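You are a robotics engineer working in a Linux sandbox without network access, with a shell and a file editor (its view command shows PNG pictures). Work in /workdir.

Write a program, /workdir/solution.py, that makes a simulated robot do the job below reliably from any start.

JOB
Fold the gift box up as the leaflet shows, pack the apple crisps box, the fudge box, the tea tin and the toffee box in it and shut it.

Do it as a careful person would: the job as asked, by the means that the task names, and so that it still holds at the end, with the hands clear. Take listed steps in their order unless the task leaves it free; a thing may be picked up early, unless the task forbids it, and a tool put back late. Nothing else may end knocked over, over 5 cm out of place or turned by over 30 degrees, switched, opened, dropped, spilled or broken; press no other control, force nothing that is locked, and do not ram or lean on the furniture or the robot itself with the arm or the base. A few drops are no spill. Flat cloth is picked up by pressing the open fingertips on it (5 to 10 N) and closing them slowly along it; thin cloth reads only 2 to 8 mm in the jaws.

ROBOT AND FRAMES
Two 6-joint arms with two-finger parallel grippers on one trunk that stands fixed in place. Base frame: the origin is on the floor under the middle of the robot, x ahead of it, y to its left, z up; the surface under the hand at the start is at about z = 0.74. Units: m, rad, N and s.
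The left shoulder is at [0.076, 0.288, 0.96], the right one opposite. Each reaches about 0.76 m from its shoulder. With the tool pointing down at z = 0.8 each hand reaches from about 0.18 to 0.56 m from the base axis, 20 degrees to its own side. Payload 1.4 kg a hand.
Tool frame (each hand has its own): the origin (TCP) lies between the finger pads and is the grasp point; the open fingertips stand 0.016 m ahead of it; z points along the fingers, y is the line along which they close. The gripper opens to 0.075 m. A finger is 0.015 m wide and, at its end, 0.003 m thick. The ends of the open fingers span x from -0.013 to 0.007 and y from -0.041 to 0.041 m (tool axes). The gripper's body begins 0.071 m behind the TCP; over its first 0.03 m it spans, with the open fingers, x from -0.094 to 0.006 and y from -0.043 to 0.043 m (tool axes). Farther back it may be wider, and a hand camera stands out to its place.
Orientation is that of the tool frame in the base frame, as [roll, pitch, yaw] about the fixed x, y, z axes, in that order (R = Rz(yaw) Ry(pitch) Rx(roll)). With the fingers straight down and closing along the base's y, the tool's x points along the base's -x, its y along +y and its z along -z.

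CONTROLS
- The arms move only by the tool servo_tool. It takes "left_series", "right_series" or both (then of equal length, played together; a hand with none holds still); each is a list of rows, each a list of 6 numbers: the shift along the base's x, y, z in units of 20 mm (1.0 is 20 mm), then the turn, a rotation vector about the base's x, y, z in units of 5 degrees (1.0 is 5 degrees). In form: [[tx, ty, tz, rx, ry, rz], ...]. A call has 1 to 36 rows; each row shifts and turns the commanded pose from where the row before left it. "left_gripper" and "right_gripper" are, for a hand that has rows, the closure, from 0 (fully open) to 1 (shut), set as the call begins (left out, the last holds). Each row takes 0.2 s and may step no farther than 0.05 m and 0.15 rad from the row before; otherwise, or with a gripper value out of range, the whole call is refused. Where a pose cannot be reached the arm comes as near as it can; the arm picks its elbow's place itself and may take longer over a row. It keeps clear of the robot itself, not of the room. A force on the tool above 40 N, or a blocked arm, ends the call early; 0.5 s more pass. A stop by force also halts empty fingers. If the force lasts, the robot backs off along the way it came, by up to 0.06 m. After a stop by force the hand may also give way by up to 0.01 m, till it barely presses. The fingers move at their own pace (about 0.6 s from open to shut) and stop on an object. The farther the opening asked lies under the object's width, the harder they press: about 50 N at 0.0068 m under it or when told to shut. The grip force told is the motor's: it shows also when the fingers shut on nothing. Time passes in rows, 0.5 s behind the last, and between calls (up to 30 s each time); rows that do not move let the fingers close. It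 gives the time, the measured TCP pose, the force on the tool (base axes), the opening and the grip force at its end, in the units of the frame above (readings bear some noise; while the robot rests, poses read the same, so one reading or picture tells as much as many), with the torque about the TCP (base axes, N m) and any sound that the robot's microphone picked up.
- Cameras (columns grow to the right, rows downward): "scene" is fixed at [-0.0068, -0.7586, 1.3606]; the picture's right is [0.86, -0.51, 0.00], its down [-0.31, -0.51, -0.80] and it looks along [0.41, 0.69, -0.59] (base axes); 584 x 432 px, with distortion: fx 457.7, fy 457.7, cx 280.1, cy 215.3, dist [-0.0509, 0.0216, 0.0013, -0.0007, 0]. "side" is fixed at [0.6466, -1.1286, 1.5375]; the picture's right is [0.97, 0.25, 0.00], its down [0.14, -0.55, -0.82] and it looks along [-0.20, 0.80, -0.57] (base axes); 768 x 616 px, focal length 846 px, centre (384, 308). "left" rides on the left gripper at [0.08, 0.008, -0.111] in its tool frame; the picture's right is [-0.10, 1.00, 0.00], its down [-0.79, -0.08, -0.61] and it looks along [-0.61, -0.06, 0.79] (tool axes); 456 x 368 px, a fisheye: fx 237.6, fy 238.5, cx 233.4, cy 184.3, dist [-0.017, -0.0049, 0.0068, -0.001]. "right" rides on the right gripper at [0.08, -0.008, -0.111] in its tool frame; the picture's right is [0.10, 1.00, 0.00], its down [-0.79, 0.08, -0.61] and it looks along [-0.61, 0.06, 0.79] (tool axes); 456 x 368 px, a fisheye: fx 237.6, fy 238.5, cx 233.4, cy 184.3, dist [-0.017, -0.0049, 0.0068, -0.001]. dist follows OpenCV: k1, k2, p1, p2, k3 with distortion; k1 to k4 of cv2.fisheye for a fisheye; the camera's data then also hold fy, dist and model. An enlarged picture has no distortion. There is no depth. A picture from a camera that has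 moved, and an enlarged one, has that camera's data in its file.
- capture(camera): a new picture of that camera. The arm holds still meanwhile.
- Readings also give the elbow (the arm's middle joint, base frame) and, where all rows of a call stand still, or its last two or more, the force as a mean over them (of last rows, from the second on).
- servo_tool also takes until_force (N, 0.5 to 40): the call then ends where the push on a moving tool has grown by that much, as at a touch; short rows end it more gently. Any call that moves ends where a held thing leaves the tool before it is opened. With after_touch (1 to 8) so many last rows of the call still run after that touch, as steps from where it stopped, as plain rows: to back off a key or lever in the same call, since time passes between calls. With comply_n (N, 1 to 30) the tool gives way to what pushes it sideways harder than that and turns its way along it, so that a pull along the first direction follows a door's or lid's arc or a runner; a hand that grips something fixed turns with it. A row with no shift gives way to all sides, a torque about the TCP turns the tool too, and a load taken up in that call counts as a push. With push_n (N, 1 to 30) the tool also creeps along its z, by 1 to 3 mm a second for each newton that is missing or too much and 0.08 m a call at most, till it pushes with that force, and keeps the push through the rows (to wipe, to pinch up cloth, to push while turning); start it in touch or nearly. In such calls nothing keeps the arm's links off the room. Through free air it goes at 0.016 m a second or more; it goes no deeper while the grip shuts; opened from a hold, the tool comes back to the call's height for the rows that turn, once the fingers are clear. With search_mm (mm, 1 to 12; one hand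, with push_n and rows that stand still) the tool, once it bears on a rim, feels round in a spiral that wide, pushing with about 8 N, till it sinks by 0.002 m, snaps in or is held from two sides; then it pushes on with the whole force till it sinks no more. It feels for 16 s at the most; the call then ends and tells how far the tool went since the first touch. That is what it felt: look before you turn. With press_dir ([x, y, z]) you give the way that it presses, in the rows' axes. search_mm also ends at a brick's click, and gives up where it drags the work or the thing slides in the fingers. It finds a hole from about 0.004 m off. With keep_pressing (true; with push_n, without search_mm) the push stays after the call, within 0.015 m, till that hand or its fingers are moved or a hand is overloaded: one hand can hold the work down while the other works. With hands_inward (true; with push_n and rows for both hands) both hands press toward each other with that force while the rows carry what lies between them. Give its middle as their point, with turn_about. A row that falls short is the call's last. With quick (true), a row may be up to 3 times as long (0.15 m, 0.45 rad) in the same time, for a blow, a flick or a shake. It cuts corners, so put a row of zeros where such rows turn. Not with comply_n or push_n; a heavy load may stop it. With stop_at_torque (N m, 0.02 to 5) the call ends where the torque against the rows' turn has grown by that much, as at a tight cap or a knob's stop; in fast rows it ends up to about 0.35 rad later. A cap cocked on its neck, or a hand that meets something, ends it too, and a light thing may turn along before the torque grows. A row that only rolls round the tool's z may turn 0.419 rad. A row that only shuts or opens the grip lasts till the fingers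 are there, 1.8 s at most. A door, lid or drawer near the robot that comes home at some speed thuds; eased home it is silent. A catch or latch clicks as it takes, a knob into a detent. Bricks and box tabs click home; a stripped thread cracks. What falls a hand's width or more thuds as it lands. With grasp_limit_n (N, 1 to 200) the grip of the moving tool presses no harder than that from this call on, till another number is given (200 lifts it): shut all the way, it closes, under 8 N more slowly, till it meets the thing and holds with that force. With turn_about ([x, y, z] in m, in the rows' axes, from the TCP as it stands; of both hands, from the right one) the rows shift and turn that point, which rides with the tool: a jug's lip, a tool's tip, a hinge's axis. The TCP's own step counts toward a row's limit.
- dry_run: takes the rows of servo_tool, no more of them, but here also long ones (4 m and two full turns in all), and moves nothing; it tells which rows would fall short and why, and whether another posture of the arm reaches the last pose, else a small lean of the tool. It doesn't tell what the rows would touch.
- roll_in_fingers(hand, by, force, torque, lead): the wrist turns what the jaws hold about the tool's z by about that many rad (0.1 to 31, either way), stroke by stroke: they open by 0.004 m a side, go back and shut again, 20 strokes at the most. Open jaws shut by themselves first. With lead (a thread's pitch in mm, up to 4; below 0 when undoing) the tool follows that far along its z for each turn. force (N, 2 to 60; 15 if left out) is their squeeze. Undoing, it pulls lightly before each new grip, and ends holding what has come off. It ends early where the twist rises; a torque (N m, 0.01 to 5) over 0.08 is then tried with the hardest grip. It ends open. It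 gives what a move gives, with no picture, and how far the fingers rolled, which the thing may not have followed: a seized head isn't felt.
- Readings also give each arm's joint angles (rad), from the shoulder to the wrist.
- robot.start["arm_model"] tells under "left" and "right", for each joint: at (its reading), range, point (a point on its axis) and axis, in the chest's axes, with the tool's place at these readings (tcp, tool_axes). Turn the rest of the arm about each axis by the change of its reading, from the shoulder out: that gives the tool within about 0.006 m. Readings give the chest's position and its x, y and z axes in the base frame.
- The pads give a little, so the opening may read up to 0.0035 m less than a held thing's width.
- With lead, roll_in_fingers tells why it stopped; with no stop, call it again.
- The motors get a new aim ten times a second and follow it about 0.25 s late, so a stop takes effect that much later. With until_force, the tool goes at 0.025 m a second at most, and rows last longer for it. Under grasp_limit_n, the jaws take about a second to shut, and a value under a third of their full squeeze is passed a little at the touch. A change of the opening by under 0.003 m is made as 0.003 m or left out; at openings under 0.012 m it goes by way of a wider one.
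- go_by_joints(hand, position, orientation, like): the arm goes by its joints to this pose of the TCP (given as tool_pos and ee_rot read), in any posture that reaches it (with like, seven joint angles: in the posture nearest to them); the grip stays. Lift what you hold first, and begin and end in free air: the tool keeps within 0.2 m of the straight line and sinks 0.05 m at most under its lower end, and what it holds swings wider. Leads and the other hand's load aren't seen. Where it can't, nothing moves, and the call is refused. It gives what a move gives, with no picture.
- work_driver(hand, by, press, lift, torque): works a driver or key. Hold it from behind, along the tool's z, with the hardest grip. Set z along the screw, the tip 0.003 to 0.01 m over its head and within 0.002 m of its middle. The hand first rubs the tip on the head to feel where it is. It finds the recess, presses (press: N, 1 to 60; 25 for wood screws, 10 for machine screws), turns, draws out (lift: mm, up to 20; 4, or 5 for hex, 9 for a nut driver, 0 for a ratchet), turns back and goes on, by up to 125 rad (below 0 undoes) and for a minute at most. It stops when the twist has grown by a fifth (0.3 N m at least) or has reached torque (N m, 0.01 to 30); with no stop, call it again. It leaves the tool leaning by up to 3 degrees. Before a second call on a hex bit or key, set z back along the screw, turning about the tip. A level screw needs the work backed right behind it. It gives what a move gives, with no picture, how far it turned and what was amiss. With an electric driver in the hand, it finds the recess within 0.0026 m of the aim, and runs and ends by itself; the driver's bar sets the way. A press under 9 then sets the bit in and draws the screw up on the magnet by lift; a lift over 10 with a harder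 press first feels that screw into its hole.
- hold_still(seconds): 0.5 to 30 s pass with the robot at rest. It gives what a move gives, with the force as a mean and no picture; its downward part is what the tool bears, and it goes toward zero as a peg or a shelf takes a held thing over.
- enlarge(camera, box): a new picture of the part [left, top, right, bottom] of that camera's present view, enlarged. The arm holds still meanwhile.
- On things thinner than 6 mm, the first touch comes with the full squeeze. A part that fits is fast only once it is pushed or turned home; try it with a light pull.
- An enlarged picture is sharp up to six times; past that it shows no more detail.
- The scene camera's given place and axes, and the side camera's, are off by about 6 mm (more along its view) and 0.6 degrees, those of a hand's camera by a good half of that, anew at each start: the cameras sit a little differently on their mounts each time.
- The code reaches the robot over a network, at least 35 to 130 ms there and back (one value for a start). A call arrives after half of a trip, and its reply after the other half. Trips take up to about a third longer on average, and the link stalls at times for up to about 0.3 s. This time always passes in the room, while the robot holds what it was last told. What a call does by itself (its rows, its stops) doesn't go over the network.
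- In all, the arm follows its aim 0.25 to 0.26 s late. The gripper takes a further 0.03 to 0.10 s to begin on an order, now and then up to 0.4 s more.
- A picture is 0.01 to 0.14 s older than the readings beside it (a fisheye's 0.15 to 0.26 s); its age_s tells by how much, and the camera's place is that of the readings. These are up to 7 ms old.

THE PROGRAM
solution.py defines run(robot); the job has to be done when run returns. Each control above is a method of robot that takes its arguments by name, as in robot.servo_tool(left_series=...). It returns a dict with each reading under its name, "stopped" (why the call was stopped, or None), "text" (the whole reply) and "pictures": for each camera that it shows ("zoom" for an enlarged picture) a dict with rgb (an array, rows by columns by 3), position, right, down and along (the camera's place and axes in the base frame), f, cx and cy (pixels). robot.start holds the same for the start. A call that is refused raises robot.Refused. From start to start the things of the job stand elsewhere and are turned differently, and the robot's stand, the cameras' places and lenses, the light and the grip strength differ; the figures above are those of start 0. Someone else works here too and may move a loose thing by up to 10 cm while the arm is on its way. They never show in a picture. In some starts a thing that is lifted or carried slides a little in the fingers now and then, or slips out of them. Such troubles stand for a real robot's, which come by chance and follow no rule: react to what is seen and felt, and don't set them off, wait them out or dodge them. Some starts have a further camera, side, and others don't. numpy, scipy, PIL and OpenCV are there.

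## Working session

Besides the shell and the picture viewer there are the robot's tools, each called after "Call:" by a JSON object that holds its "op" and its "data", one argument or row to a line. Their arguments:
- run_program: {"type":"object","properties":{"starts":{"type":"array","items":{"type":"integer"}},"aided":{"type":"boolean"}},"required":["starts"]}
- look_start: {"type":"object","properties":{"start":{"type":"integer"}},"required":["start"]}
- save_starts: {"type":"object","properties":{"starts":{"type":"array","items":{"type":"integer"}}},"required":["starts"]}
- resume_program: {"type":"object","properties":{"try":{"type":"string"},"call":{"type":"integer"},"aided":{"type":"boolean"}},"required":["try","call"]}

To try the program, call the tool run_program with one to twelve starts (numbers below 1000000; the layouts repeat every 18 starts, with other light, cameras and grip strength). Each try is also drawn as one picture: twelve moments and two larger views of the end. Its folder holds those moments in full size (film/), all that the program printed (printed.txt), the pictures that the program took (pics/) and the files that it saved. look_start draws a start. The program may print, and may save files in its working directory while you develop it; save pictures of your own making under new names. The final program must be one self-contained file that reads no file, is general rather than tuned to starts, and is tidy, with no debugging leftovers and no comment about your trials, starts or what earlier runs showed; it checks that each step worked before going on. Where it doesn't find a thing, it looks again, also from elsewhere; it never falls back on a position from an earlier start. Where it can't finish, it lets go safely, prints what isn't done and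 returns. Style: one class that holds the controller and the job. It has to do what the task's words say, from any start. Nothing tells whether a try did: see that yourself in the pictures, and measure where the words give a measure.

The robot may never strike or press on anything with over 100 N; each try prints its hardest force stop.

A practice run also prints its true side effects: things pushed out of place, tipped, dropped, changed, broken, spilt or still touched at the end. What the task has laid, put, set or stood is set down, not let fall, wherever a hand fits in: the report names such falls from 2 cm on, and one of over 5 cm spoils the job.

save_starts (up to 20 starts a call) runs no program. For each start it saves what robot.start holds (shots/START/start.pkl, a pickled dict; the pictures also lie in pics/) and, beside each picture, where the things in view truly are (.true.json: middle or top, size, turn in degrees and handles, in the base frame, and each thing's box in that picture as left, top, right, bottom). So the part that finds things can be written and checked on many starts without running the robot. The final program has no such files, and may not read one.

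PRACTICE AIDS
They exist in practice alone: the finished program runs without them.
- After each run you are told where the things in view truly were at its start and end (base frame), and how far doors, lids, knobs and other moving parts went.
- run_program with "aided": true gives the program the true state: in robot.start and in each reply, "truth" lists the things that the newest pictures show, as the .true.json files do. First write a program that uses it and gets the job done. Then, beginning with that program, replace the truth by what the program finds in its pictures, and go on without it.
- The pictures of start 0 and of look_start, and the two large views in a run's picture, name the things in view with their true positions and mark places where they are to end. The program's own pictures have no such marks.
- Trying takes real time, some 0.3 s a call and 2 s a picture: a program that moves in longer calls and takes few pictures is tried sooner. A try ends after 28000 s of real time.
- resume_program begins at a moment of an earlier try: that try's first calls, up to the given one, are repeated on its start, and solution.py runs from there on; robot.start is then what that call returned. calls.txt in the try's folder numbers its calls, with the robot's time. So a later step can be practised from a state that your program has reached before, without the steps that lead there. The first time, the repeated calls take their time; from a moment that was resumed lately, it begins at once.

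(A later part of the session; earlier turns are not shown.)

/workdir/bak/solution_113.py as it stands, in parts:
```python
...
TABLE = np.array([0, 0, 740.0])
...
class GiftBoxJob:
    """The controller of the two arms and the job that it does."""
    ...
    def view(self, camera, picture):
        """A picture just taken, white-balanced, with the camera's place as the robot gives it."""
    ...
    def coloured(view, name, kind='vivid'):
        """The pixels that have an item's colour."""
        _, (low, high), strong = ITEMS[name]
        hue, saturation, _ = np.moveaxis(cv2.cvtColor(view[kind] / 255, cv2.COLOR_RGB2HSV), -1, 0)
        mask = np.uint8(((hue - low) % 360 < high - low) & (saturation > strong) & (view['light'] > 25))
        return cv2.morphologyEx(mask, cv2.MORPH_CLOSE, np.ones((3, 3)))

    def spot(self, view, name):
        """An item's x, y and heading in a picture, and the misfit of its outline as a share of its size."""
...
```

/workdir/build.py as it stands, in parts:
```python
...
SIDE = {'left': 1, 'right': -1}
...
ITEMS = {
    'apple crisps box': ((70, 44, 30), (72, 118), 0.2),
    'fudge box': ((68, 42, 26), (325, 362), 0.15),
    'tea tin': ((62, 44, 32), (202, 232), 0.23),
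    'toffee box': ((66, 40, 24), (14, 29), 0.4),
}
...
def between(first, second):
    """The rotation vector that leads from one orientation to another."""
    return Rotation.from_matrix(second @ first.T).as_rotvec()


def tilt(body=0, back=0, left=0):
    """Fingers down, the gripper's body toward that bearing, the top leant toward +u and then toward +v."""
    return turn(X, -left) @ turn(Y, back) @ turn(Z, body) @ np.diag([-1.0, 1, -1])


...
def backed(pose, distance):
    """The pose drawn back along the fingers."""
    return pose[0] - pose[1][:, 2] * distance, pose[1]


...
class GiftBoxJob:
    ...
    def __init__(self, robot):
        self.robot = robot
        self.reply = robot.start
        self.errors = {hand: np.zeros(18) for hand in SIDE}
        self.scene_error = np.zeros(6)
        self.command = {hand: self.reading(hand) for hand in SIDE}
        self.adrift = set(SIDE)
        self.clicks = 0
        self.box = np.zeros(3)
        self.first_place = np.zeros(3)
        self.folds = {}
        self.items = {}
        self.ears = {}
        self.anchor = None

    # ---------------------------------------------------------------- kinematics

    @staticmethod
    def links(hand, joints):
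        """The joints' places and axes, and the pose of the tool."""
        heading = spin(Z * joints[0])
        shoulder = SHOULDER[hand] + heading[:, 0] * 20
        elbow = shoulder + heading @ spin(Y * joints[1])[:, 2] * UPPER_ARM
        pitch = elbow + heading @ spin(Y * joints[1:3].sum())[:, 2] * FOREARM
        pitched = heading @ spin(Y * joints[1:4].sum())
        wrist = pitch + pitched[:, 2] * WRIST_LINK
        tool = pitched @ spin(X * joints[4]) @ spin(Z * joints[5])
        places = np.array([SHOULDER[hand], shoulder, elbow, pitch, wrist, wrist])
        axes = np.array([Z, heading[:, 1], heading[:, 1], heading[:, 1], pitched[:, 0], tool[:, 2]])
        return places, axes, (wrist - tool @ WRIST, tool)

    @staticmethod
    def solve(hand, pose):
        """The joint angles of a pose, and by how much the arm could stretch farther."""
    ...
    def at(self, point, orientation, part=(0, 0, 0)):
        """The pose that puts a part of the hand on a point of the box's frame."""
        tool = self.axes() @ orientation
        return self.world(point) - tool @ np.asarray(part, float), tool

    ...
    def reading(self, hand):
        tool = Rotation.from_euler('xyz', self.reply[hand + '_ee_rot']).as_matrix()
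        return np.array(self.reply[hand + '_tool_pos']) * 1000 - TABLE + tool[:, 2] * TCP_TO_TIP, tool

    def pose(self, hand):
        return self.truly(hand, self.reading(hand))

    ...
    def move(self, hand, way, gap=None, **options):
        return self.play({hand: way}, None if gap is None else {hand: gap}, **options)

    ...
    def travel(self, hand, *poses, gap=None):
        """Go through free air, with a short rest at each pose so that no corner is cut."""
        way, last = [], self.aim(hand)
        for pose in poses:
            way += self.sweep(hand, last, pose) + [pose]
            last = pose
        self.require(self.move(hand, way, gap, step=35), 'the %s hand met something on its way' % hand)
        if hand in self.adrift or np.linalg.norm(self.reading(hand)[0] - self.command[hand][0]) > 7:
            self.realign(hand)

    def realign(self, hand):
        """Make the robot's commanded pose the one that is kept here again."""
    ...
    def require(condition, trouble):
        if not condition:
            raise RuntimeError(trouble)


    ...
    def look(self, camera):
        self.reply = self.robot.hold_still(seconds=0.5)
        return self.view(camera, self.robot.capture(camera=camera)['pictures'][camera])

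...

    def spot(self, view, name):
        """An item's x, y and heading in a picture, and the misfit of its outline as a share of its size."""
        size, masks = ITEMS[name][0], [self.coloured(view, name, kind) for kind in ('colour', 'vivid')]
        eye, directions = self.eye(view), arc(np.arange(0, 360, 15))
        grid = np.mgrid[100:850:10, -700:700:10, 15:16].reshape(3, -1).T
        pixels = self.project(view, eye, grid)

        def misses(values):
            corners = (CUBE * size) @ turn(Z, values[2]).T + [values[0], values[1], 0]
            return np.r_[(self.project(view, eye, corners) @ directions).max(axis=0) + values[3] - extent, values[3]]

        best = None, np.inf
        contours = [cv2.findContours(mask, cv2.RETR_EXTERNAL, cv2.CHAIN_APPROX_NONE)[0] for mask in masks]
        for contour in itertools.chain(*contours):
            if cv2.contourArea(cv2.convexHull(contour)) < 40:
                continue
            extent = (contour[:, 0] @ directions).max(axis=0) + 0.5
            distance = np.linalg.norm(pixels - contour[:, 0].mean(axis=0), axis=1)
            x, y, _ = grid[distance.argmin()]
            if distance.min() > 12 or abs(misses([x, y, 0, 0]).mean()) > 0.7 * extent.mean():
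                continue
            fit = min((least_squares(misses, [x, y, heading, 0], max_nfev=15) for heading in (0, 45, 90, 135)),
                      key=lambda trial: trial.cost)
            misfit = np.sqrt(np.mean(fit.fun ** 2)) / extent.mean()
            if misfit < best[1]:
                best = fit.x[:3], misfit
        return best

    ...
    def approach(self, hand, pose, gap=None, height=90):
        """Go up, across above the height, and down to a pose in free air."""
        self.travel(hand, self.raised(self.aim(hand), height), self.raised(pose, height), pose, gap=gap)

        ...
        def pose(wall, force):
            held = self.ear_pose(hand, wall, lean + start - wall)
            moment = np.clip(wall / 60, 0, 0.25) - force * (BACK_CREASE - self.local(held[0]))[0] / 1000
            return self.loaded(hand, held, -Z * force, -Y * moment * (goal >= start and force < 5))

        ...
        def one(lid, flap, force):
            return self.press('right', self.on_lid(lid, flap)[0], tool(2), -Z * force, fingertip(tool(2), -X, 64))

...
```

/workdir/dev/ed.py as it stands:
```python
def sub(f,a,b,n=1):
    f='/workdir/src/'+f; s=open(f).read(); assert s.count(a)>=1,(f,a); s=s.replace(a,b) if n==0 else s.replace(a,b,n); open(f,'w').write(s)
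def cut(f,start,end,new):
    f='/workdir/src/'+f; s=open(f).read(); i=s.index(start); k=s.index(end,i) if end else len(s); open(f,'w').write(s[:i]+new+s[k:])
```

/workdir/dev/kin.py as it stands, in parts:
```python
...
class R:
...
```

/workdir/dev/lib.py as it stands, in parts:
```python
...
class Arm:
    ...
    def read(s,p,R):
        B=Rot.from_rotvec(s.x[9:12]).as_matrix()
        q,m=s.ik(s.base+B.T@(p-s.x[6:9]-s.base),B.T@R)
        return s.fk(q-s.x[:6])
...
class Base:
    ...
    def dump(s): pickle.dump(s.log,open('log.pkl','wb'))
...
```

View /tmp/f57.png

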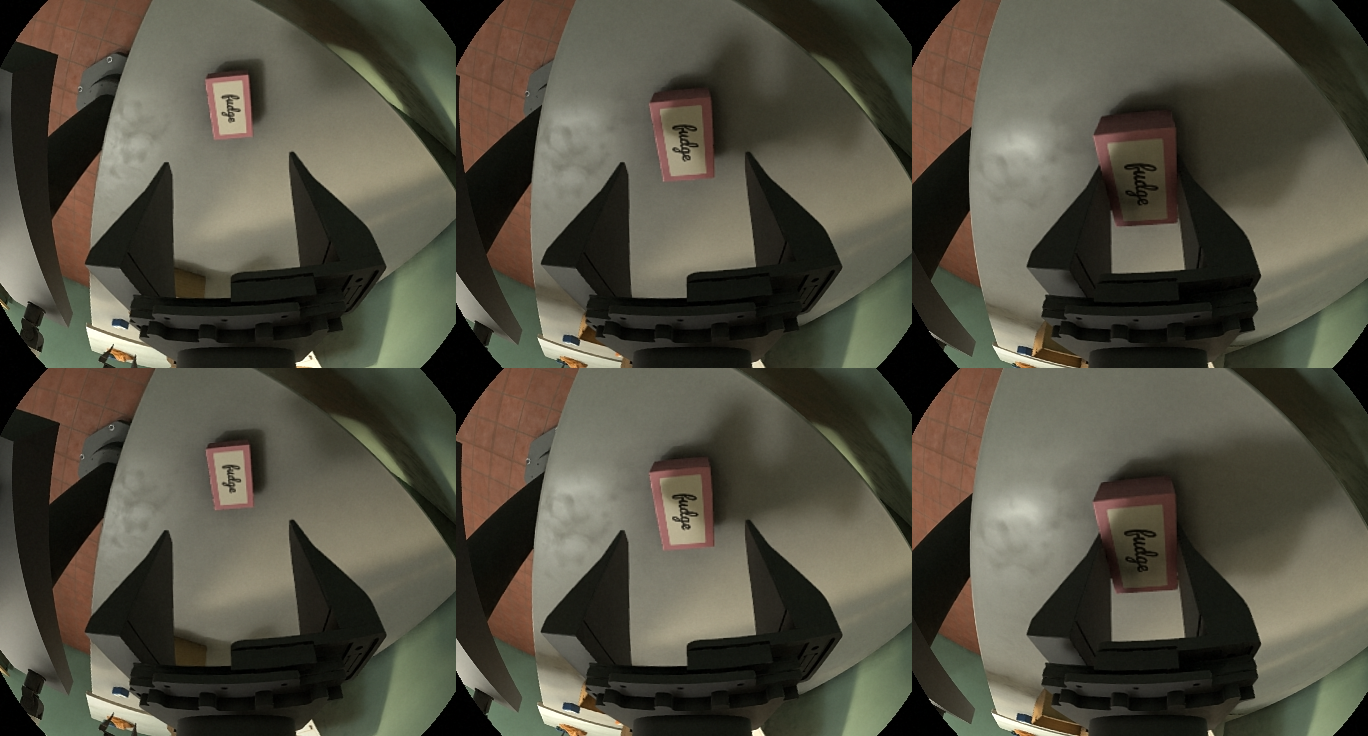

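View /tmp/f54.png

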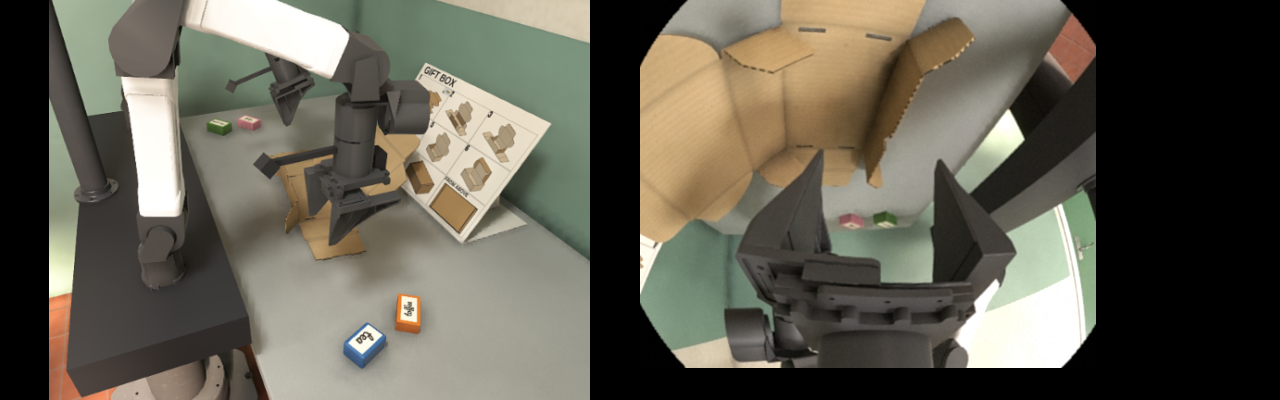

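```bash
cd /workdir && cat > dev/inhand.py <<'E'
"""misfit of spot() on saved wrist pictures: inhand.py run name pic..."""
import sys,json,pickle; sys.path[:0]=['/workdir','/workdir/dev']
from kin import *
def load(j,path):
    cam=path.split('_')[-1][:-4]; p=json.load(open(path[:-4]+'.json')); p['rgb']=cv2.imread(path)[...,::-1].copy()
    v=j.view(cam,p); place=np.array(p['position'])*1000-TABLE; axes=np.array([p['right'],p['down'],p['along']]).T
    m=j.view(cam,j.robot.start['pictures'][cam]) if 0 else None
    return v,(place,axes)
if __name__=='__main__':
    j=GiftBoxJob(R(0)); run,name=sys.argv[1:3]; out=[]
    for n in sys.argv[3:]:
        v,eye=load(j,f'/workdir/runs/{run}/pics/{n}.png'); j.eye=lambda v,e=eye:e
        print(n,*[np.round(x,3) for x in j.spot(v,name) if x is not None])
        out.append(np.vstack([v['rgb'][...,::-1]]+[cv2.cvtColor(j.coloured(v,name,k)*255,cv2.COLOR_GRAY2BGR) for k in ('colour',)]))
    cv2.imwrite('/tmp/inhand.png',np.hstack(out[:3]))
E
python3 dev/inhand.py 113_start57 'fudge box' 551_left 558_left 574_left 589_left 605_left 620_left 635_left 651_left 666_left
cat > solution.py <<'E'
def run(robot):
    print(robot.start['stopped'])
    print(robot.start['text'])
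E
```

```text
551_left [344.791 444.777 126.024] 0.011
558_left [327.38  458.575  40.353] 0.198
574_left [361.163 414.74   43.32 ] 0.184
589_left [327.388 456.54   36.983] 0.142
605_left [327.89  454.224  35.697] 0.154
620_left [327.409 451.166  38.175] 0.158
635_left [325.961 452.297  38.256] 0.147
651_left [326.51  450.891  36.743] 0.156
666_left [322.822 452.827  37.179] 0.14
```

View /tmp/inhand.png

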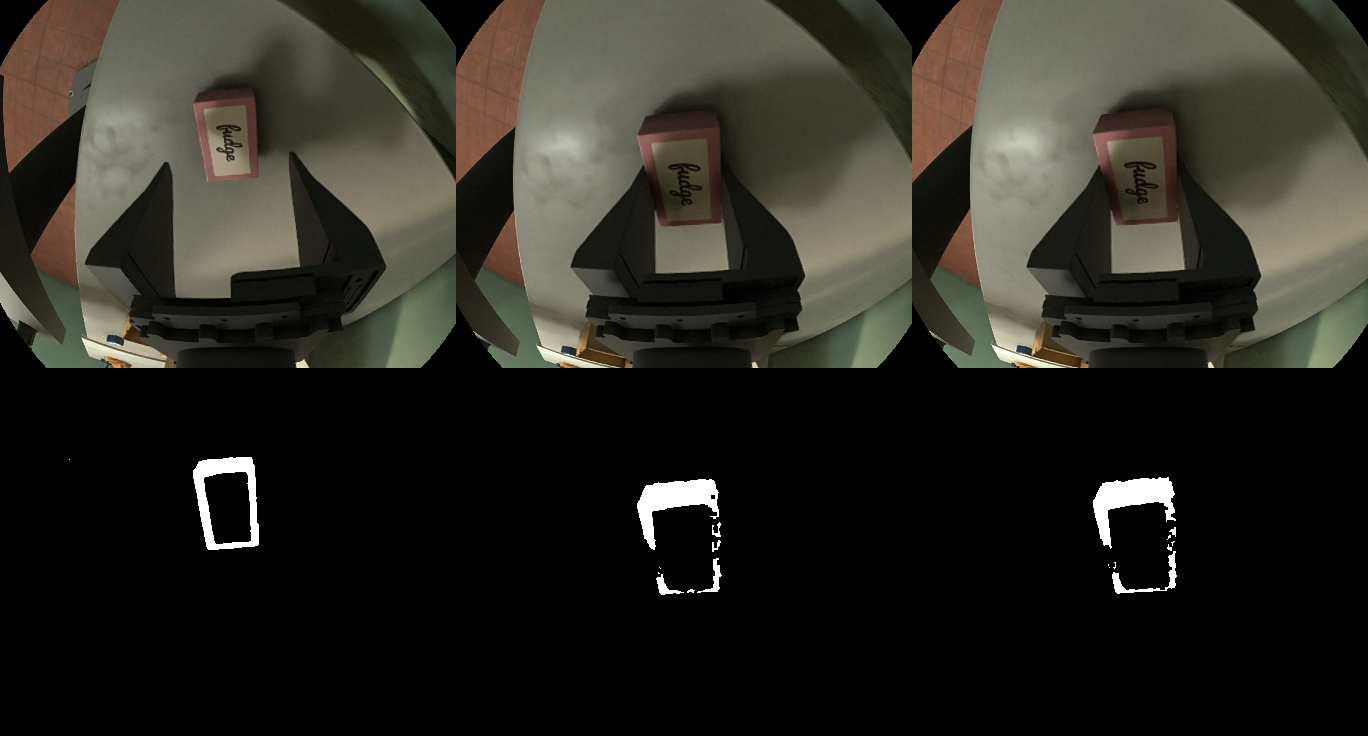

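Call:
{"op": "resume_program", "data": {
  "try": "113_start54",
  "call": 260
}}

```text
start 54: the program ran to its end; ended at 525 s after 0 calls; force stops 0; side effects: none; picture: runs/114_start54/film.png
truly, at the start (base frame, m): gift box middle [0.342, -0.112, 0.741], turned -74.0 degrees; apple crisps box middle [0.467, 0.264, 0.755], turned 56.0 degrees; gift box inside top [0.346, -0.111, 0.743], turned -74.0 degrees; fudge box middle [0.469, 0.147, 0.753], turned 85.0 degrees; tea tin middle [0.338, -0.477, 0.756], turned -158.0 degrees; toffee box middle [0.572, -0.274, 0.752], turned 176.0 degrees; gift box right outer wall middle [0.378, -0.242, 0.741], turned to 0.0 degrees (shut 90.0, open 0.0); gift box left wall top middle [0.296, 0.052, 0.741], turned to 0.0 degrees (shut 90.0, open 0.0); gift box right wall top middle [0.387, -0.275, 0.741], turned to 0.0 degrees (shut 90.0, open 0.0); gift box left inner wall middle [0.287, 0.085, 0.741], turned to 0.0 degrees (shut 90.0, open 0.0); gift box left outer wall middle [0.306, 0.018, 0.741], turned to 0.0 degrees (shut 90.0, open 0.0); gift box right inner wall middle [0.396, -0.308, 0.741], turned to 0.0 degrees (shut 90.0, open 0.0); gift box left back ear middle [0.396, 0.036, 0.741], turned to 0.0 degrees (shut 90.0, open 0.0); gift box right front ear middle [0.287, -0.259, 0.741], turned to -0.0 degrees (shut 90.0, open 0.0); gift box right back ear middle [0.464, -0.21, 0.741], turned to 0.0 degrees (shut 90.0, open 0.0); gift box left front ear middle [0.219, -0.014, 0.741], turned to -0.0 degrees (shut 90.0, open 0.0)
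truly, at the end (base frame, m): gift box middle [0.435, -0.022, 0.742], turned -98.0 degrees; apple crisps box middle [0.295, 0.438, 0.755], turned -54.0 degrees; gift box inside top [0.439, -0.023, 0.743], turned -98.0 degrees; fudge box middle [0.395, 0.437, 0.753], turned -56.0 degrees; tea tin middle [0.338, -0.477, 0.756], turned -158.0 degrees; toffee box middle [0.443, -0.445, 0.752], turned 56.0 degrees; gift box left front ear middle [0.372, 0.108, 0.772], turned to -41.0 degrees (shut 90.0, open 0.0); gift box front wall middle [0.374, -0.014, 0.773], turned to 89.9 degrees (shut 90.0, open 0.0); gift box left outer wall middle [0.452, 0.112, 0.742], turned to 0.0 degrees (shut 90.0, open 0.0); gift box left wall top middle [0.457, 0.146, 0.742], turned to -0.0 degrees (shut 90.0, open 0.0); gift box left inner wall middle [0.462, 0.18, 0.742], turned to -0.0 degrees (shut 90.0, open 0.0); gift box left back ear middle [0.512, 0.068, 0.782], turned to 89.8 degrees (shut 90.0, open 0.0); gift box back wall middle [0.519, -0.033, 0.763], turned to 43.3 degrees (shut 90.0, open 0.0); gift box right front ear middle [0.34, -0.131, 0.772], turned to -41.0 degrees (shut 90.0, open 0.0); gift box left lid wing middle [0.6, 0.072, 0.826], turned to 0.0 degrees (shut 90.0, open 0.0); gift box right back ear middle [0.486, -0.128, 0.782], turned to 93.3 degrees (shut 90.0, open 0.0)
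truly, parts that move: gift box right outer wall turns from 90 (shut) to 0 (open) degrees: 0 at the start, 0 to 3.2 on the way, 0 at the end; gift box left wall top turns from 90 (shut) to 0 (open) degrees: 0 at the start, 0 to 0 on the way, -0 at the end; gift box right wall top turns from 90 (shut) to 0 (open) degrees: 0 at the start, 0 to 0.2 on the way, 0.2 at the end; gift box left inner wall turns from 90 (shut) to 0 (open) degrees: 0 at the start, 0 to 0 on the way, -0 at the end; gift box left outer wall turns from 90 (shut) to 0 (open) degrees: 0 at the start, 0 to 1 on the way, 0 at the end; gift box right inner wall turns from 90 (shut) to 0 (open) degrees: 0 at the start, 0 to 0.1 on the way, 0.1 at the end; gift box left back ear turns from 90 (shut) to 0 (open) degrees: 0 at the start, 0 to 172 on the way, 89.8 at the end; gift box right front ear turns from 90 (shut) to 0 (open) degrees: -0 at the start, -78.9 to 0.7 on the way, -41 at the end
stopped in row 15 (left hand): the arm was blocked; the commanded pose is now the measured one
clock: 524.5
left_tool_pos: [0.3923, 0.0823, 0.8446]
left_ee_rot: [-2.976, 0.218, 3.065]
left_wrist_force: [-3.6, 1.6, -2.4]
left_mean force: [0.3, 0.13, -1.74]
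left_torque: [-0.07, -0.03, 0.0]
left_opening: 0.0
left_grip_force: 38.0
left_joint angles: [0.51, 0.489, 0.0, 1.761, 0.625, 1.51, 0.422]
left_elbow: [0.186, 0.23, 1.1929]
right_tool_pos: [0.305, -0.3762, 0.9437]
right_ee_rot: [-3.121, 0.029, -3.068]
right_wrist_force: [-0.7, -0.3, -0.2]
right_mean force: [0.21, 0.0, -0.52]
right_torque: [0.0, 0.03, -0.03]
right_opening: 0.0749
right_grip_force: 0.1
right_joint angles: [-0.241, 0.077, 0.0, 1.885, 1.143, 1.583, -0.314]
right_elbow: [0.0991, -0.3099, 1.2229]
left joints allow a turn about the tool's z of: [2.618, -1.571]
chest position: [0.0001, -0.0001, 0.9601]
chest axes: [[1.0, 0.0, 0.0], [0.0, 1.0, 0.0], [0.0, 0.0, 1.0]]
stops so far: 1
stopped in row 15 (left hand): the arm was blocked; the commanded pose is now the measured one
```

```bash
cd /workdir && cp bak/solution_113.py solution.py
```

```text
(no output)
```

```bash
cd /workdir && python3 - <<'E'
import sys; sys.path[:0]=['/workdir/dev']
from ed import *
sub('p2_vision.py','''        best = None, np.inf
        contours = [cv2.findContours(mask, cv2.RETR_EXTERNAL, cv2.CHAIN_APPROX_NONE)[0] for mask in masks]
        for contour in itertools.chain(*contours):
''','''        best = None, np.inf
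        for contour in itertools.chain(*(self.patches(mask, reach) for mask in masks for reach in (0, 8))):
''')
sub('p2_vision.py','''    def spot(self, view, name):
''','''    @staticmethod
    def patches(mask, reach):
        """The pixels of each patch of a mask; pieces that shadows have parted by up to twice the reach are one."""
        count, labels = cv2.connectedComponents(cv2.dilate(mask, np.ones((2 * reach + 1,) * 2)))
        pixels = np.argwhere(mask)
        return [pixels[labels[tuple(pixels.T)] == label, ::-1] for label in range(1, count)]

    def spot(self, view, name):
''')
sub('p2_vision.py','''        for contour in itertools.chain(*(self.patches(mask, reach) for mask in masks for reach in (0, 8))):
            if cv2.contourArea(cv2.convexHull(contour)) < 40:
                continue
            extent = (contour[:, 0] @ directions).max(axis=0) + 0.5
            distance = np.linalg.norm(pixels - contour[:, 0].mean(axis=0), axis=1)
''','''        for patch in itertools.chain(*(self.patches(mask, reach) for mask in masks for reach in (0, 8))):
            if len(patch) < 15 or cv2.contourArea(cv2.convexHull(np.int32(patch))) < 40:
                continue
            extent = (patch @ directions).max(axis=0) + 0.5
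            distance = np.linalg.norm(pixels - patch.mean(axis=0), axis=1)
''')
E
cat src/p[0-9]*_*.py > build.py
python3 dev/inhand.py 113_start57 'fudge box' 551_left 558_left 574_left 589_left 605_left 620_left 635_left 651_left 666_left
cp build.py /tmp/probe.py; python3 - <<'E'
s=open('/workdir/build.py').read()
s+='''

def run(robot):
    j = GiftBoxJob(robot)
    j.box = np.array([435, -22, -8.0])
    def say(tag):
        print(tag, j.reply['stopped'], 'read', j.reading('left')[0].round(1), 'cmd', j.command['left'][0].round(1), j.reply['left_wrist_force'], j.reply['left_joint angles'])
    say('start'); j.look('left'); say('still')
    goal = backed(j.at([0, 50, 4], tilt(0, -20, 14)), 125)
    j.move('left', [goal] * 3, step=12); say('slow')
    j.realign('left'); say('realigned')
    for k in range(3):
        j.move('left', [backed(j.at([16, 2, 4], tilt(-55, 9, 35)), 110)] * 2); say('back')
        try:
            j.approach('left', goal, 0)
        except RuntimeError as e:
            print(e)
        say('again')
'''
open('/workdir/solution.py','w').write(s)
E
```

```text
551_left [344.791 444.777 126.024] 0.011
558_left [342.02  441.916 125.847] 0.013
574_left [340.11  440.901 125.935] 0.012
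589_left [339.838 440.027 126.231] 0.01
605_left [338.034 439.368 126.238] 0.013
620_left [337.413 438.255 126.406] 0.013
635_left [336.844 438.445 126.244] 0.009
651_left [336.251 438.02  126.852] 0.011
666_left [335.376 436.594 126.966] 0.014
```

Call:
{"op": "resume_program", "data": {
  "try": "113_start54",
  "call": 260
}}

```text
start 54: the program ran to its end; ended at 552 s after 13 calls; force stops 0; side effects: none; picture: runs/115_start54/film.png
truly, at the start (base frame, m): gift box middle [0.342, -0.112, 0.741], turned -74.0 degrees; apple crisps box middle [0.467, 0.264, 0.755], turned 56.0 degrees; gift box inside top [0.346, -0.111, 0.743], turned -74.0 degrees; fudge box middle [0.469, 0.147, 0.753], turned 85.0 degrees; tea tin middle [0.338, -0.477, 0.756], turned -158.0 degrees; toffee box middle [0.572, -0.274, 0.752], turned 176.0 degrees; gift box right outer wall middle [0.378, -0.242, 0.741], turned to 0.0 degrees (shut 90.0, open 0.0); gift box left wall top middle [0.296, 0.052, 0.741], turned to 0.0 degrees (shut 90.0, open 0.0); gift box right wall top middle [0.387, -0.275, 0.741], turned to 0.0 degrees (shut 90.0, open 0.0); gift box left inner wall middle [0.287, 0.085, 0.741], turned to 0.0 degrees (shut 90.0, open 0.0); gift box left outer wall middle [0.306, 0.018, 0.741], turned to 0.0 degrees (shut 90.0, open 0.0); gift box right inner wall middle [0.396, -0.308, 0.741], turned to 0.0 degrees (shut 90.0, open 0.0); gift box left back ear middle [0.396, 0.036, 0.741], turned to 0.0 degrees (shut 90.0, open 0.0); gift box right front ear middle [0.287, -0.259, 0.741], turned to -0.0 degrees (shut 90.0, open 0.0); gift box right back ear middle [0.464, -0.21, 0.741], turned to 0.0 degrees (shut 90.0, open 0.0);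 gift box left front ear middle [0.219, -0.014, 0.741], turned to -0.0 degrees (shut 90.0, open 0.0)
truly, at the end (base frame, m): gift box middle [0.435, -0.022, 0.742], turned -98.0 degrees; apple crisps box middle [0.295, 0.438, 0.755], turned -54.0 degrees; gift box inside top [0.439, -0.023, 0.743], turned -98.0 degrees; fudge box middle [0.395, 0.437, 0.753], turned -56.0 degrees; tea tin middle [0.338, -0.477, 0.756], turned -158.0 degrees; toffee box middle [0.443, -0.445, 0.752], turned 56.0 degrees; gift box left front ear middle [0.372, 0.108, 0.772], turned to -41.0 degrees (shut 90.0, open 0.0); gift box front wall middle [0.374, -0.014, 0.773], turned to 89.9 degrees (shut 90.0, open 0.0); gift box left back ear middle [0.512, 0.068, 0.782], turned to 89.8 degrees (shut 90.0, open 0.0); gift box left outer wall middle [0.452, 0.112, 0.742], turned to 0.0 degrees (shut 90.0, open 0.0); gift box left wall top middle [0.457, 0.146, 0.742], turned to -0.0 degrees (shut 90.0, open 0.0); gift box left inner wall middle [0.462, 0.18, 0.742], turned to -0.0 degrees (shut 90.0, open 0.0); gift box back wall middle [0.519, -0.033, 0.763], turned to 43.3 degrees (shut 90.0, open 0.0); gift box left lid wing middle [0.6, 0.072, 0.826], turned to 0.0 degrees (shut 90.0, open 0.0); gift box right front ear middle [0.34, -0.131, 0.772], turned to -41.0 degrees (shut 90.0, open 0.0); gift box lid middle [0.585, -0.042, 0.826], turned to -0.2 degrees (shut 90.0, open 0.0)
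truly, parts that move: gift box right outer wall turns from 90 (shut) to 0 (open) degrees: 0 at the start, 0 to 0 on the way, 0 at the end; gift box left wall top turns from 90 (shut) to 0 (open) degrees: 0 at the start, 0 to 0 on the way, -0 at the end; gift box right wall top turns from 90 (shut) to 0 (open) degrees: 0 at the start, 0 to 0 on the way, 0 at the end; gift box left inner wall turns from 90 (shut) to 0 (open) degrees: 0 at the start, 0 to 0 on the way, -0 at the end; gift box left outer wall turns from 90 (shut) to 0 (open) degrees: 0 at the start, 0 to 0 on the way, 0 at the end; gift box right inner wall turns from 90 (shut) to 0 (open) degrees: 0 at the start, 0 to 0 on the way, 0 at the end; gift box left back ear turns from 90 (shut) to 0 (open) degrees: 0 at the start, 0 to 89.8 on the way, 89.8 at the end; gift box right front ear turns from 90 (shut) to 0 (open) degrees: -0 at the start, -41 to -0 on the way, -41 at the end
start stopped in row 15 (left hand): the arm was blocked; the commanded pose is now the measured one read [395.5  79.4  89.2] cmd [395.5  79.4  89.2] [-3.6, 1.6, -2.4] [0.51, 0.489, 0.0, 1.761, 0.625, 1.51, 0.422]
still None read [397.4  78.5  90.8] cmd [395.5  79.4  89.2] [-2.9, 1.3, -2.2] [0.51, 0.489, 0.0, 1.756, 0.625, 1.51, 0.422]
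slow None read [412.5  58.7 123.1] cmd [403.6  61.6 118. ] [0.8, 0.1, -0.4] [0.52, 0.396, 0.0, 1.792, 0.524, 1.487, 0.442]
realigned None read [403.7  62.6 117.3] cmd [403.6  61.6 118. ] [-4.4, 2.2, -0.2] [0.524, 0.386, 0.0, 1.827, 0.52, 1.487, 0.442]
back None read [471.1  38.6  87.6] cmd [476.8  37.1  93. ] [5.9, -3.2, 0.1] [0.396, 1.216, 0.0, 0.538, 1.417, 0.942, -0.754]
again None read [403.   62.3 116.3] cmd [403.6  61.6 118. ] [-0.5, 0.1, -0.4] [0.524, 0.384, 0.0, 1.834, 0.511, 1.485, 0.447]
back None read [470.5  38.   86.6] cmd [476.8  37.1  93. ] [0.3, -1.1, -0.2] [0.398, 1.215, 0.0, 0.546, 1.412, 0.944, -0.747]
again None read [399.1  64.4 112.6] cmd [403.6  61.6 118. ] [-1.6, 1.0, -1.0] [0.524, 0.386, 0.0, 1.843, 0.517, 1.484, 0.443]
back None read [470.2  40.2  83.8] cmd [476.8  37.1  93. ] [8.7, -2.2, -1.6] [0.393, 1.23, 0.0, 0.529, 1.426, 0.944, -0.754]
again None read [399.4  64.9 111.5] cmd [403.6  61.6 118. ] [-1.9, 0.3, -1.4] [0.52, 0.386, 0.0, 1.848, 0.51, 1.482, 0.443]
```

```bash
cd /workdir && cp bak/solution_113.py solution.py; ls runs/115_start54/pics; grep -h "blocked" runs/*/printed.txt | cut -c1-110 | sort | uniq -c | sort -rn | head -20
```

```text
305_left.json
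305_left.png
      2 stopped in row 5 (left hand): the arm was blocked; the commanded pose is now the measured one
      2 stopped in row 15 (left hand): the arm was blocked; the commanded pose is now the measured one
      1 start stopped in row 15 (left hand): the arm was blocked; the commanded pose is now the measured one read [395
      1 TEXT 459.2 ['the left forearm leant on something, up to 26 N', 'hardest press of base, trunk or arm so far: 31
      1 TEXT 457.3 ['the left forearm leant on something, up to 41 N', 'stops so far: 1', 'stopped in row 4 (left hand
      1 TEXT 344.9 ['stops so far: 1', 'stopped in row 10 (left hand): the arm was blocked; the commanded pose is now 
      1 TEXT 178.3 ['left hand out of reach, approached as far as the arm can: row 1 (row 1: the arm would meet the ot
      1 TEXT 176.4 ['stops so far: 1', 'stopped in row 22 (left hand): the arm was blocked (hand on something outside)
      1 STOP 459.2 stopped in row 7 (left hand): the arm was blocked; the commanded pose is now the measured one
      1 STOP 457.3 stopped in row 4 (left hand): the arm was blocked; the commanded pose is now the measured one
      1 STOP 344.9 stopped in row 10 (left hand): the arm was blocked; the commanded pose is now the measured one
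      1 STOP 178.3 stopped in row 2 (left hand): the arm was blocked (hand on something outside); the commanded pose i
      1 STOP 176.4 stopped in row 22 (left hand): the arm was blocked (hand on something outside); the commanded pose 
      1   !! call 556 servo_tool stopped in row 11 (left hand): the arm was blocked; the commanded pose is now the mea
      1   !! call 554 servo_tool stopped in row 4 (left hand): the arm was blocked; the commanded pose is now the meas
      1   !! call 527 servo_tool stopped in row 14 (left hand): the arm was blocked; the commanded pose is now the mea
      1   !! call 525 servo_tool stopped in row 13 (left hand): the arm was blocked; the commanded pose is now the mea
      1   !! call 523 servo_tool stopped in row 4 (left hand): the arm was blocked; the commanded pose is now the meas
      1   !! call 516 servo_tool stopped in row 10 (left hand): the arm was blocked (arm near the other arm); the comm
      1   !! call 496 servo_tool stopped in row 13 (left hand): the arm was blocked; the commanded pose is now the mea
```

```bash
cd /workdir && python3 - <<'E'
import sys; sys.path[:0]=['/workdir/dev']
from ed import *
sub('p2_vision.py','''        pixels = np.argwhere(mask)
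        return [pixels[labels[tuple(pixels.T)] == label, ::-1] for label in range(1, count)]
''','''        pixels, labels = np.argwhere(mask)[:, ::-1], labels[mask > 0]
        return [pixels[labels == label] for label in range(1, count)]
''')
sub('p1_arm.py','''        self.require(self.move(hand, way, gap, step=35), 'the %s hand met something on its way' % hand)
''','''        arrived = self.move(hand, way, gap, step=35)
        if not arrived and 'blocked' in self.last_stop:
            # An arm that trails far behind also counts as blocked, so go on once more at half the pace.
            tip, tool = self.pose(hand)
            passed = np.argmin([np.linalg.norm(np.r_[pose[0] - tip, between(tool, pose[1]) * 200]) for pose in way])
            arrived = self.move(hand, [pose for pose in way[passed:] for _ in range(2)], gap, step=18)
        self.require(arrived, 'the %s hand met something on its way' % hand)
''')
sub('p1_arm.py','''            self.adrift = set(SIDE)
            rest =''','''            self.adrift, self.last_stop = set(SIDE), stop
            rest =''')
sub('p1_arm.py' if 'self.clicks = 0' in open('/workdir/src/p1_arm.py').read() else 'p0_head.py','''        self.clicks = 0
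''','''        self.last_stop = ''
        self.clicks = 0
''')
E
cat src/p[0-9]*_*.py > build.py
cat > dev/spotreg.py <<'E'
"""old against new spot() on saved pictures"""
import os; os.environ['OMP_NUM_THREADS']=os.environ['OPENBLAS_NUM_THREADS']='1'
import sys,glob,time,importlib.util; sys.path[:0]=['/workdir','/workdir/dev']
from inhand import *
from multiprocessing import Pool
cv2.setNumThreads(1)
sp=importlib.util.spec_from_file_location('old','/workdir/bak/solution_113.py'); old=importlib.util.module_from_spec(sp); sp.loader.exec_module(old)
new_j,old_j=GiftBoxJob(R(0)),old.GiftBoxJob(R(0))
def one(path):
    v,eye=load(new_j,path); new_j.eye=old_j.eye=lambda v,e=eye:e; out=[]
    for name in ITEMS:
        t=time.process_time(); a=old_j.spot(v,name); u=time.process_time(); b=new_j.spot(v,name); out.append((path,name,a,b,u-t,time.process_time()-u))
    return out
files=[f for f in sorted(glob.glob('/workdir/runs/113_start*/pics/*.png')) if '/000_' not in f]
print(len(files))
with Pool(6) as p: res=sum(p.map(one,files,4),[])
pickle.dump(res,open('/tmp/spotreg.pkl','wb'))
print('time',np.mean([r[4] for r in res]),np.mean([r[5] for r in res]),max(r[5] for r in res))
for path,name,a,b,*_ in res:
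    if min(a[1],b[1])<.14 and (a[0] is None or b[0] is None or np.linalg.norm((a[0]-b[0])[:2])>6 or max(a[1],b[1])>=.14):
        print(path[18:].replace('/pics',''),name[:5],*[('-' if r[0] is None else '%4.0f %4.0f %.3f'%(*r[0][:2],r[1]))+' |' for r in (a,b)])
E
timeout 560 python3 dev/spotreg.py > /tmp/spotreg.txt; wc -l /tmp/spotreg.txt; head -130 /tmp/spotreg.txt
```

```text
151 /tmp/spotreg.txt
1041
time 0.023307416924111455 0.04753340921613833 0.3181534559999992
start54/017_left.png apple  441  271 0.127 |  448  273 0.040 |
start54/062_right.png tea t  375 -474 0.162 |  378 -482 0.126 |
start54/087_right.png fudge - |  454  161 0.066 |
start54/098_scene.png fudge  153  740 0.114 |  461  134 0.045 |
start54/146_left.png apple  279  424 0.145 |  281  428 0.096 |
start54/146_left.png toffe  109  405 0.079 |  101  403 0.071 |
start54/180_left.png fudge - |  722   58 0.096 |
start55/048_left.png apple - |  928 -422 0.135 |
start55/061_right.png toffe  722  121 0.097 |  713   -5 0.067 |
start55/076_right.png fudge  882 -262 0.131 |  509  242 0.073 |
start55/086_right.png toffe  757  176 0.141 |  753  179 0.117 |
start55/129_right.png fudge - |  362 -316 0.134 |
start55/233_left.png toffe  744  -56 0.124 |  743  -35 0.078 |
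start55/263_left.png toffe  410 -201 0.182 |  478 -135 0.094 |
start55/283_right.png toffe  483  -34 0.151 |  496   70 0.124 |
start55/314_left.png toffe  595 -198 0.257 |  147  254 0.067 |
start55/323_left.png toffe  473   42 0.148 |  478 -133 0.129 |
start55/344_left.png fudge  399 -225 0.124 |  930  126 0.115 |
start55/443_right.png toffe  381  140 0.135 |  396  -64 0.118 |
start55/487_left.png fudge  755 -199 0.283 |  715 -119 0.121 |
start55/487_left.png toffe  748 -116 0.218 |  425 -210 0.072 |
start55/499_left.png toffe  525  -58 0.237 |  773  -31 0.109 |
start55/501_left.png toffe  554  -87 0.326 |  771  -36 0.096 |
start55/591_left.png apple  435   28 0.122 |  422   12 0.103 |
start55/591_left.png fudge  751  135 0.183 |  403  -42 0.131 |
start55/591_left.png tea t - |  380  -49 0.110 |
start55/599_right.png apple  425   65 0.165 |  427   69 0.091 |
start55/599_right.png tea t - |  370   -8 0.106 |
start55/611_right.png toffe  375   78 0.217 |  125 -193 0.121 |
start55/641_right.png fudge - |  672   66 0.128 |
start56/023_left.png toffe  370 -209 0.114 |  344 -206 0.105 |
start56/055_right.png toffe  523 -179 0.095 |  372 -170 0.050 |
start56/091_right.png toffe  367  -96 0.134 |  371  -92 0.126 |
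start56/115_left.png toffe  470   22 0.143 |  470   23 0.133 |
start56/227_left.png toffe  338 -221 0.134 |  335 -209 0.086 |
start56/289_left.png toffe  420  -62 0.173 |  496 -165 0.113 |
start56/315_left.png toffe  594 -178 0.156 |  503 -179 0.077 |
start56/376_left.png toffe  436 -155 0.166 |  512 -174 0.089 |
start56/411_left.png toffe  442    9 0.189 |  427   88 0.117 |
start56/641_left.png apple - |  468  -22 0.105 |
start56/641_left.png tea t - |  413 -110 0.099 |
start56/649_right.png fudge - |  468  -23 0.065 |
start56/649_right.png tea t - |  418  -33 0.110 |
start56/668_left.png fudge  499  -89 0.168 |  492  -90 0.114 |
start57/085_right.png toffe  196    9 0.168 |  184   -9 0.106 |
start57/088_right.png toffe - |  586 -157 0.068 |
start57/243_right.png toffe  576 -465 0.143 |  788 -141 0.075 |
start57/330_right.png toffe  194  -74 0.141 |  519   57 0.129 |
start57/348_right.png apple - |  412  416 0.111 |
start57/348_right.png fudge - |  321  389 0.131 |
start57/558_left.png fudge  327  459 0.198 |  342  442 0.013 |
start57/574_left.png fudge  361  415 0.184 |  340  441 0.012 |
start57/574_left.png toffe  207  195 0.099 |  547 -369 0.089 |
start57/589_left.png fudge  327  457 0.142 |  340  440 0.010 |
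start57/605_left.png fudge  328  454 0.154 |  338  439 0.013 |
start57/620_left.png fudge  327  451 0.158 |  337  438 0.013 |
start57/635_left.png fudge  326  452 0.147 |  337  438 0.009 |
start57/651_left.png fudge  327  451 0.156 |  336  438 0.011 |
start57/666_left.png fudge  323  453 0.140 |  335  437 0.014 |
start58/062_right.png apple  426  265 0.093 |  425  272 0.078 |
start58/352_right.png fudge - |  488  491 0.104 |
start58/364_left.png toffe  192  232 0.143 |  185  222 0.119 |
start58/456_left.png fudge  474  441 0.169 |  475  445 0.112 |
start58/456_left.png toffe - |  449  -39 0.137 |
start58/604_right.png apple  449   37 0.117 |  455   42 0.042 |
start58/636_right.png apple  447   38 0.120 |  452   43 0.043 |
start58/638_right.png apple  447   38 0.119 |  452   43 0.044 |
start58/671_left.png apple - |  449   -4 0.113 |
start58/680_right.png fudge - |  444  -17 0.107 |
start58/680_right.png tea t - |  391  -23 0.106 |
start59/013_left.png toffe  441 -362 0.139 |  781 -202 0.087 |
start59/032_left.png toffe  487 -512 0.115 |  493 -523 0.103 |
start59/095_right.png toffe  691    3 0.230 |  728  167 0.125 |
start59/264_left.png toffe  518  -25 0.145 |  506 -181 0.134 |
start59/268_left.png toffe  520  -30 0.130 |  511  -28 0.125 |
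start59/307_right.png fudge  432  344 0.121 |  428  361 0.093 |
start59/410_left.png toffe  493   30 0.187 |  817   79 0.100 |
start59/489_left.png fudge  431  448 0.119 |  328 -544 0.106 |
start59/518_left.png fudge  405  440 0.097 |  411  434 0.017 |
start59/529_left.png toffe  457  -78 0.128 |  426 -108 0.117 |
start59/561_right.png toffe - |  366  -62 0.108 |
start59/594_left.png fudge - |  460  -93 0.114 |
start59/594_left.png tea t - |  406  -97 0.101 |
start59/603_right.png apple  448   37 0.176 |  453   43 0.097 |
start59/622_left.png fudge  496  -97 0.160 |  506 -103 0.096 |
start60/017_left.png apple - |  636  151 0.139 |
start60/095_right.png toffe  129 -126 0.198 |  166 -155 0.123 |
start60/103_left.png toffe  220  -46 0.220 |  186  377 0.118 |
start60/124_left.png toffe - |  180  422 0.101 |
start60/340_right.png apple - |  443  477 0.096 |
start60/340_right.png fudge  321  466 0.149 |  340  465 0.077 |
start60/352_left.png toffe  196  -76 0.225 |  173  238 0.100 |
start60/362_left.png toffe  530   49 0.137 |  486 -137 0.129 |
start60/572_right.png tea t  442 -416 0.148 |  441 -410 0.029 |
start60/622_right.png apple  450   42 0.114 |  456   48 0.046 |
start61/049_left.png toffe  461 -209 0.105 |  462 -219 0.045 |
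start61/242_right.png toffe  419 -450 0.138 |  438   -7 0.131 |
start61/302_right.png apple  300  519 0.108 |  312  529 0.066 |
start61/333_right.png toffe - |  462  -14 0.135 |
start61/372_right.png toffe - |  444  167 0.116 |
start61/387_right.png toffe - |  460  187 0.097 |
start61/587_left.png apple - |  461    4 0.103 |
start61/587_left.png tea t - |  404  -80 0.102 |
start61/595_right.png fudge - |  447  -11 0.104 |
start61/595_right.png tea t - |  395  -23 0.100 |
start62/013_left.png fudge  447  161 0.159 |  447  169 0.118 |
start62/073_right.png tea t  523 -335 0.108 |  530 -338 0.071 |
start62/095_right.png toffe  810  252 0.150 |  826  290 0.117 |
start62/211_left.png toffe  363 -270 0.161 |  360 -264 0.124 |
start62/323_right.png fudge - |  412  458 0.097 |
start62/344_left.png toffe  432 -186 0.165 |  412 -213 0.103 |
start62/409_right.png toffe - |  453   82 0.139 |
start62/460_right.png toffe  469  109 0.126 |  411  -80 0.094 |
start62/607_left.png apple  285 -560 0.276 |  448    0 0.114 |
start62/615_right.png fudge - |  445  -32 0.112 |
start62/615_right.png tea t - |  396  -44 0.122 |
start62/633_left.png fudge  480  -89 0.159 |  476  -86 0.119 |
start63/039_left.png toffe  573 -376 0.074 |  651  -90 0.074 |
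start63/042_left.png toffe  229 -102 0.162 |  557 -351 0.043 |
start63/050_left.png toffe  234 -367 0.132 |  123 -107 0.113 |
start63/086_right.png toffe  231   49 0.145 |  225   41 0.108 |
start63/155_right.png tea t  728 -422 0.122 |  734 -420 0.026 |
start63/158_right.png tea t  726 -423 0.132 |  733 -420 0.084 |
start63/228_right.png toffe - |  912   94 0.109 |
start63/258_left.png toffe - |  859   -4 0.139 |
start63/269_left.png toffe - |  890   12 0.114 |
start63/314_left.png toffe - |  895   36 0.088 |
start63/354_right.png apple - |  374  477 0.123 |
```

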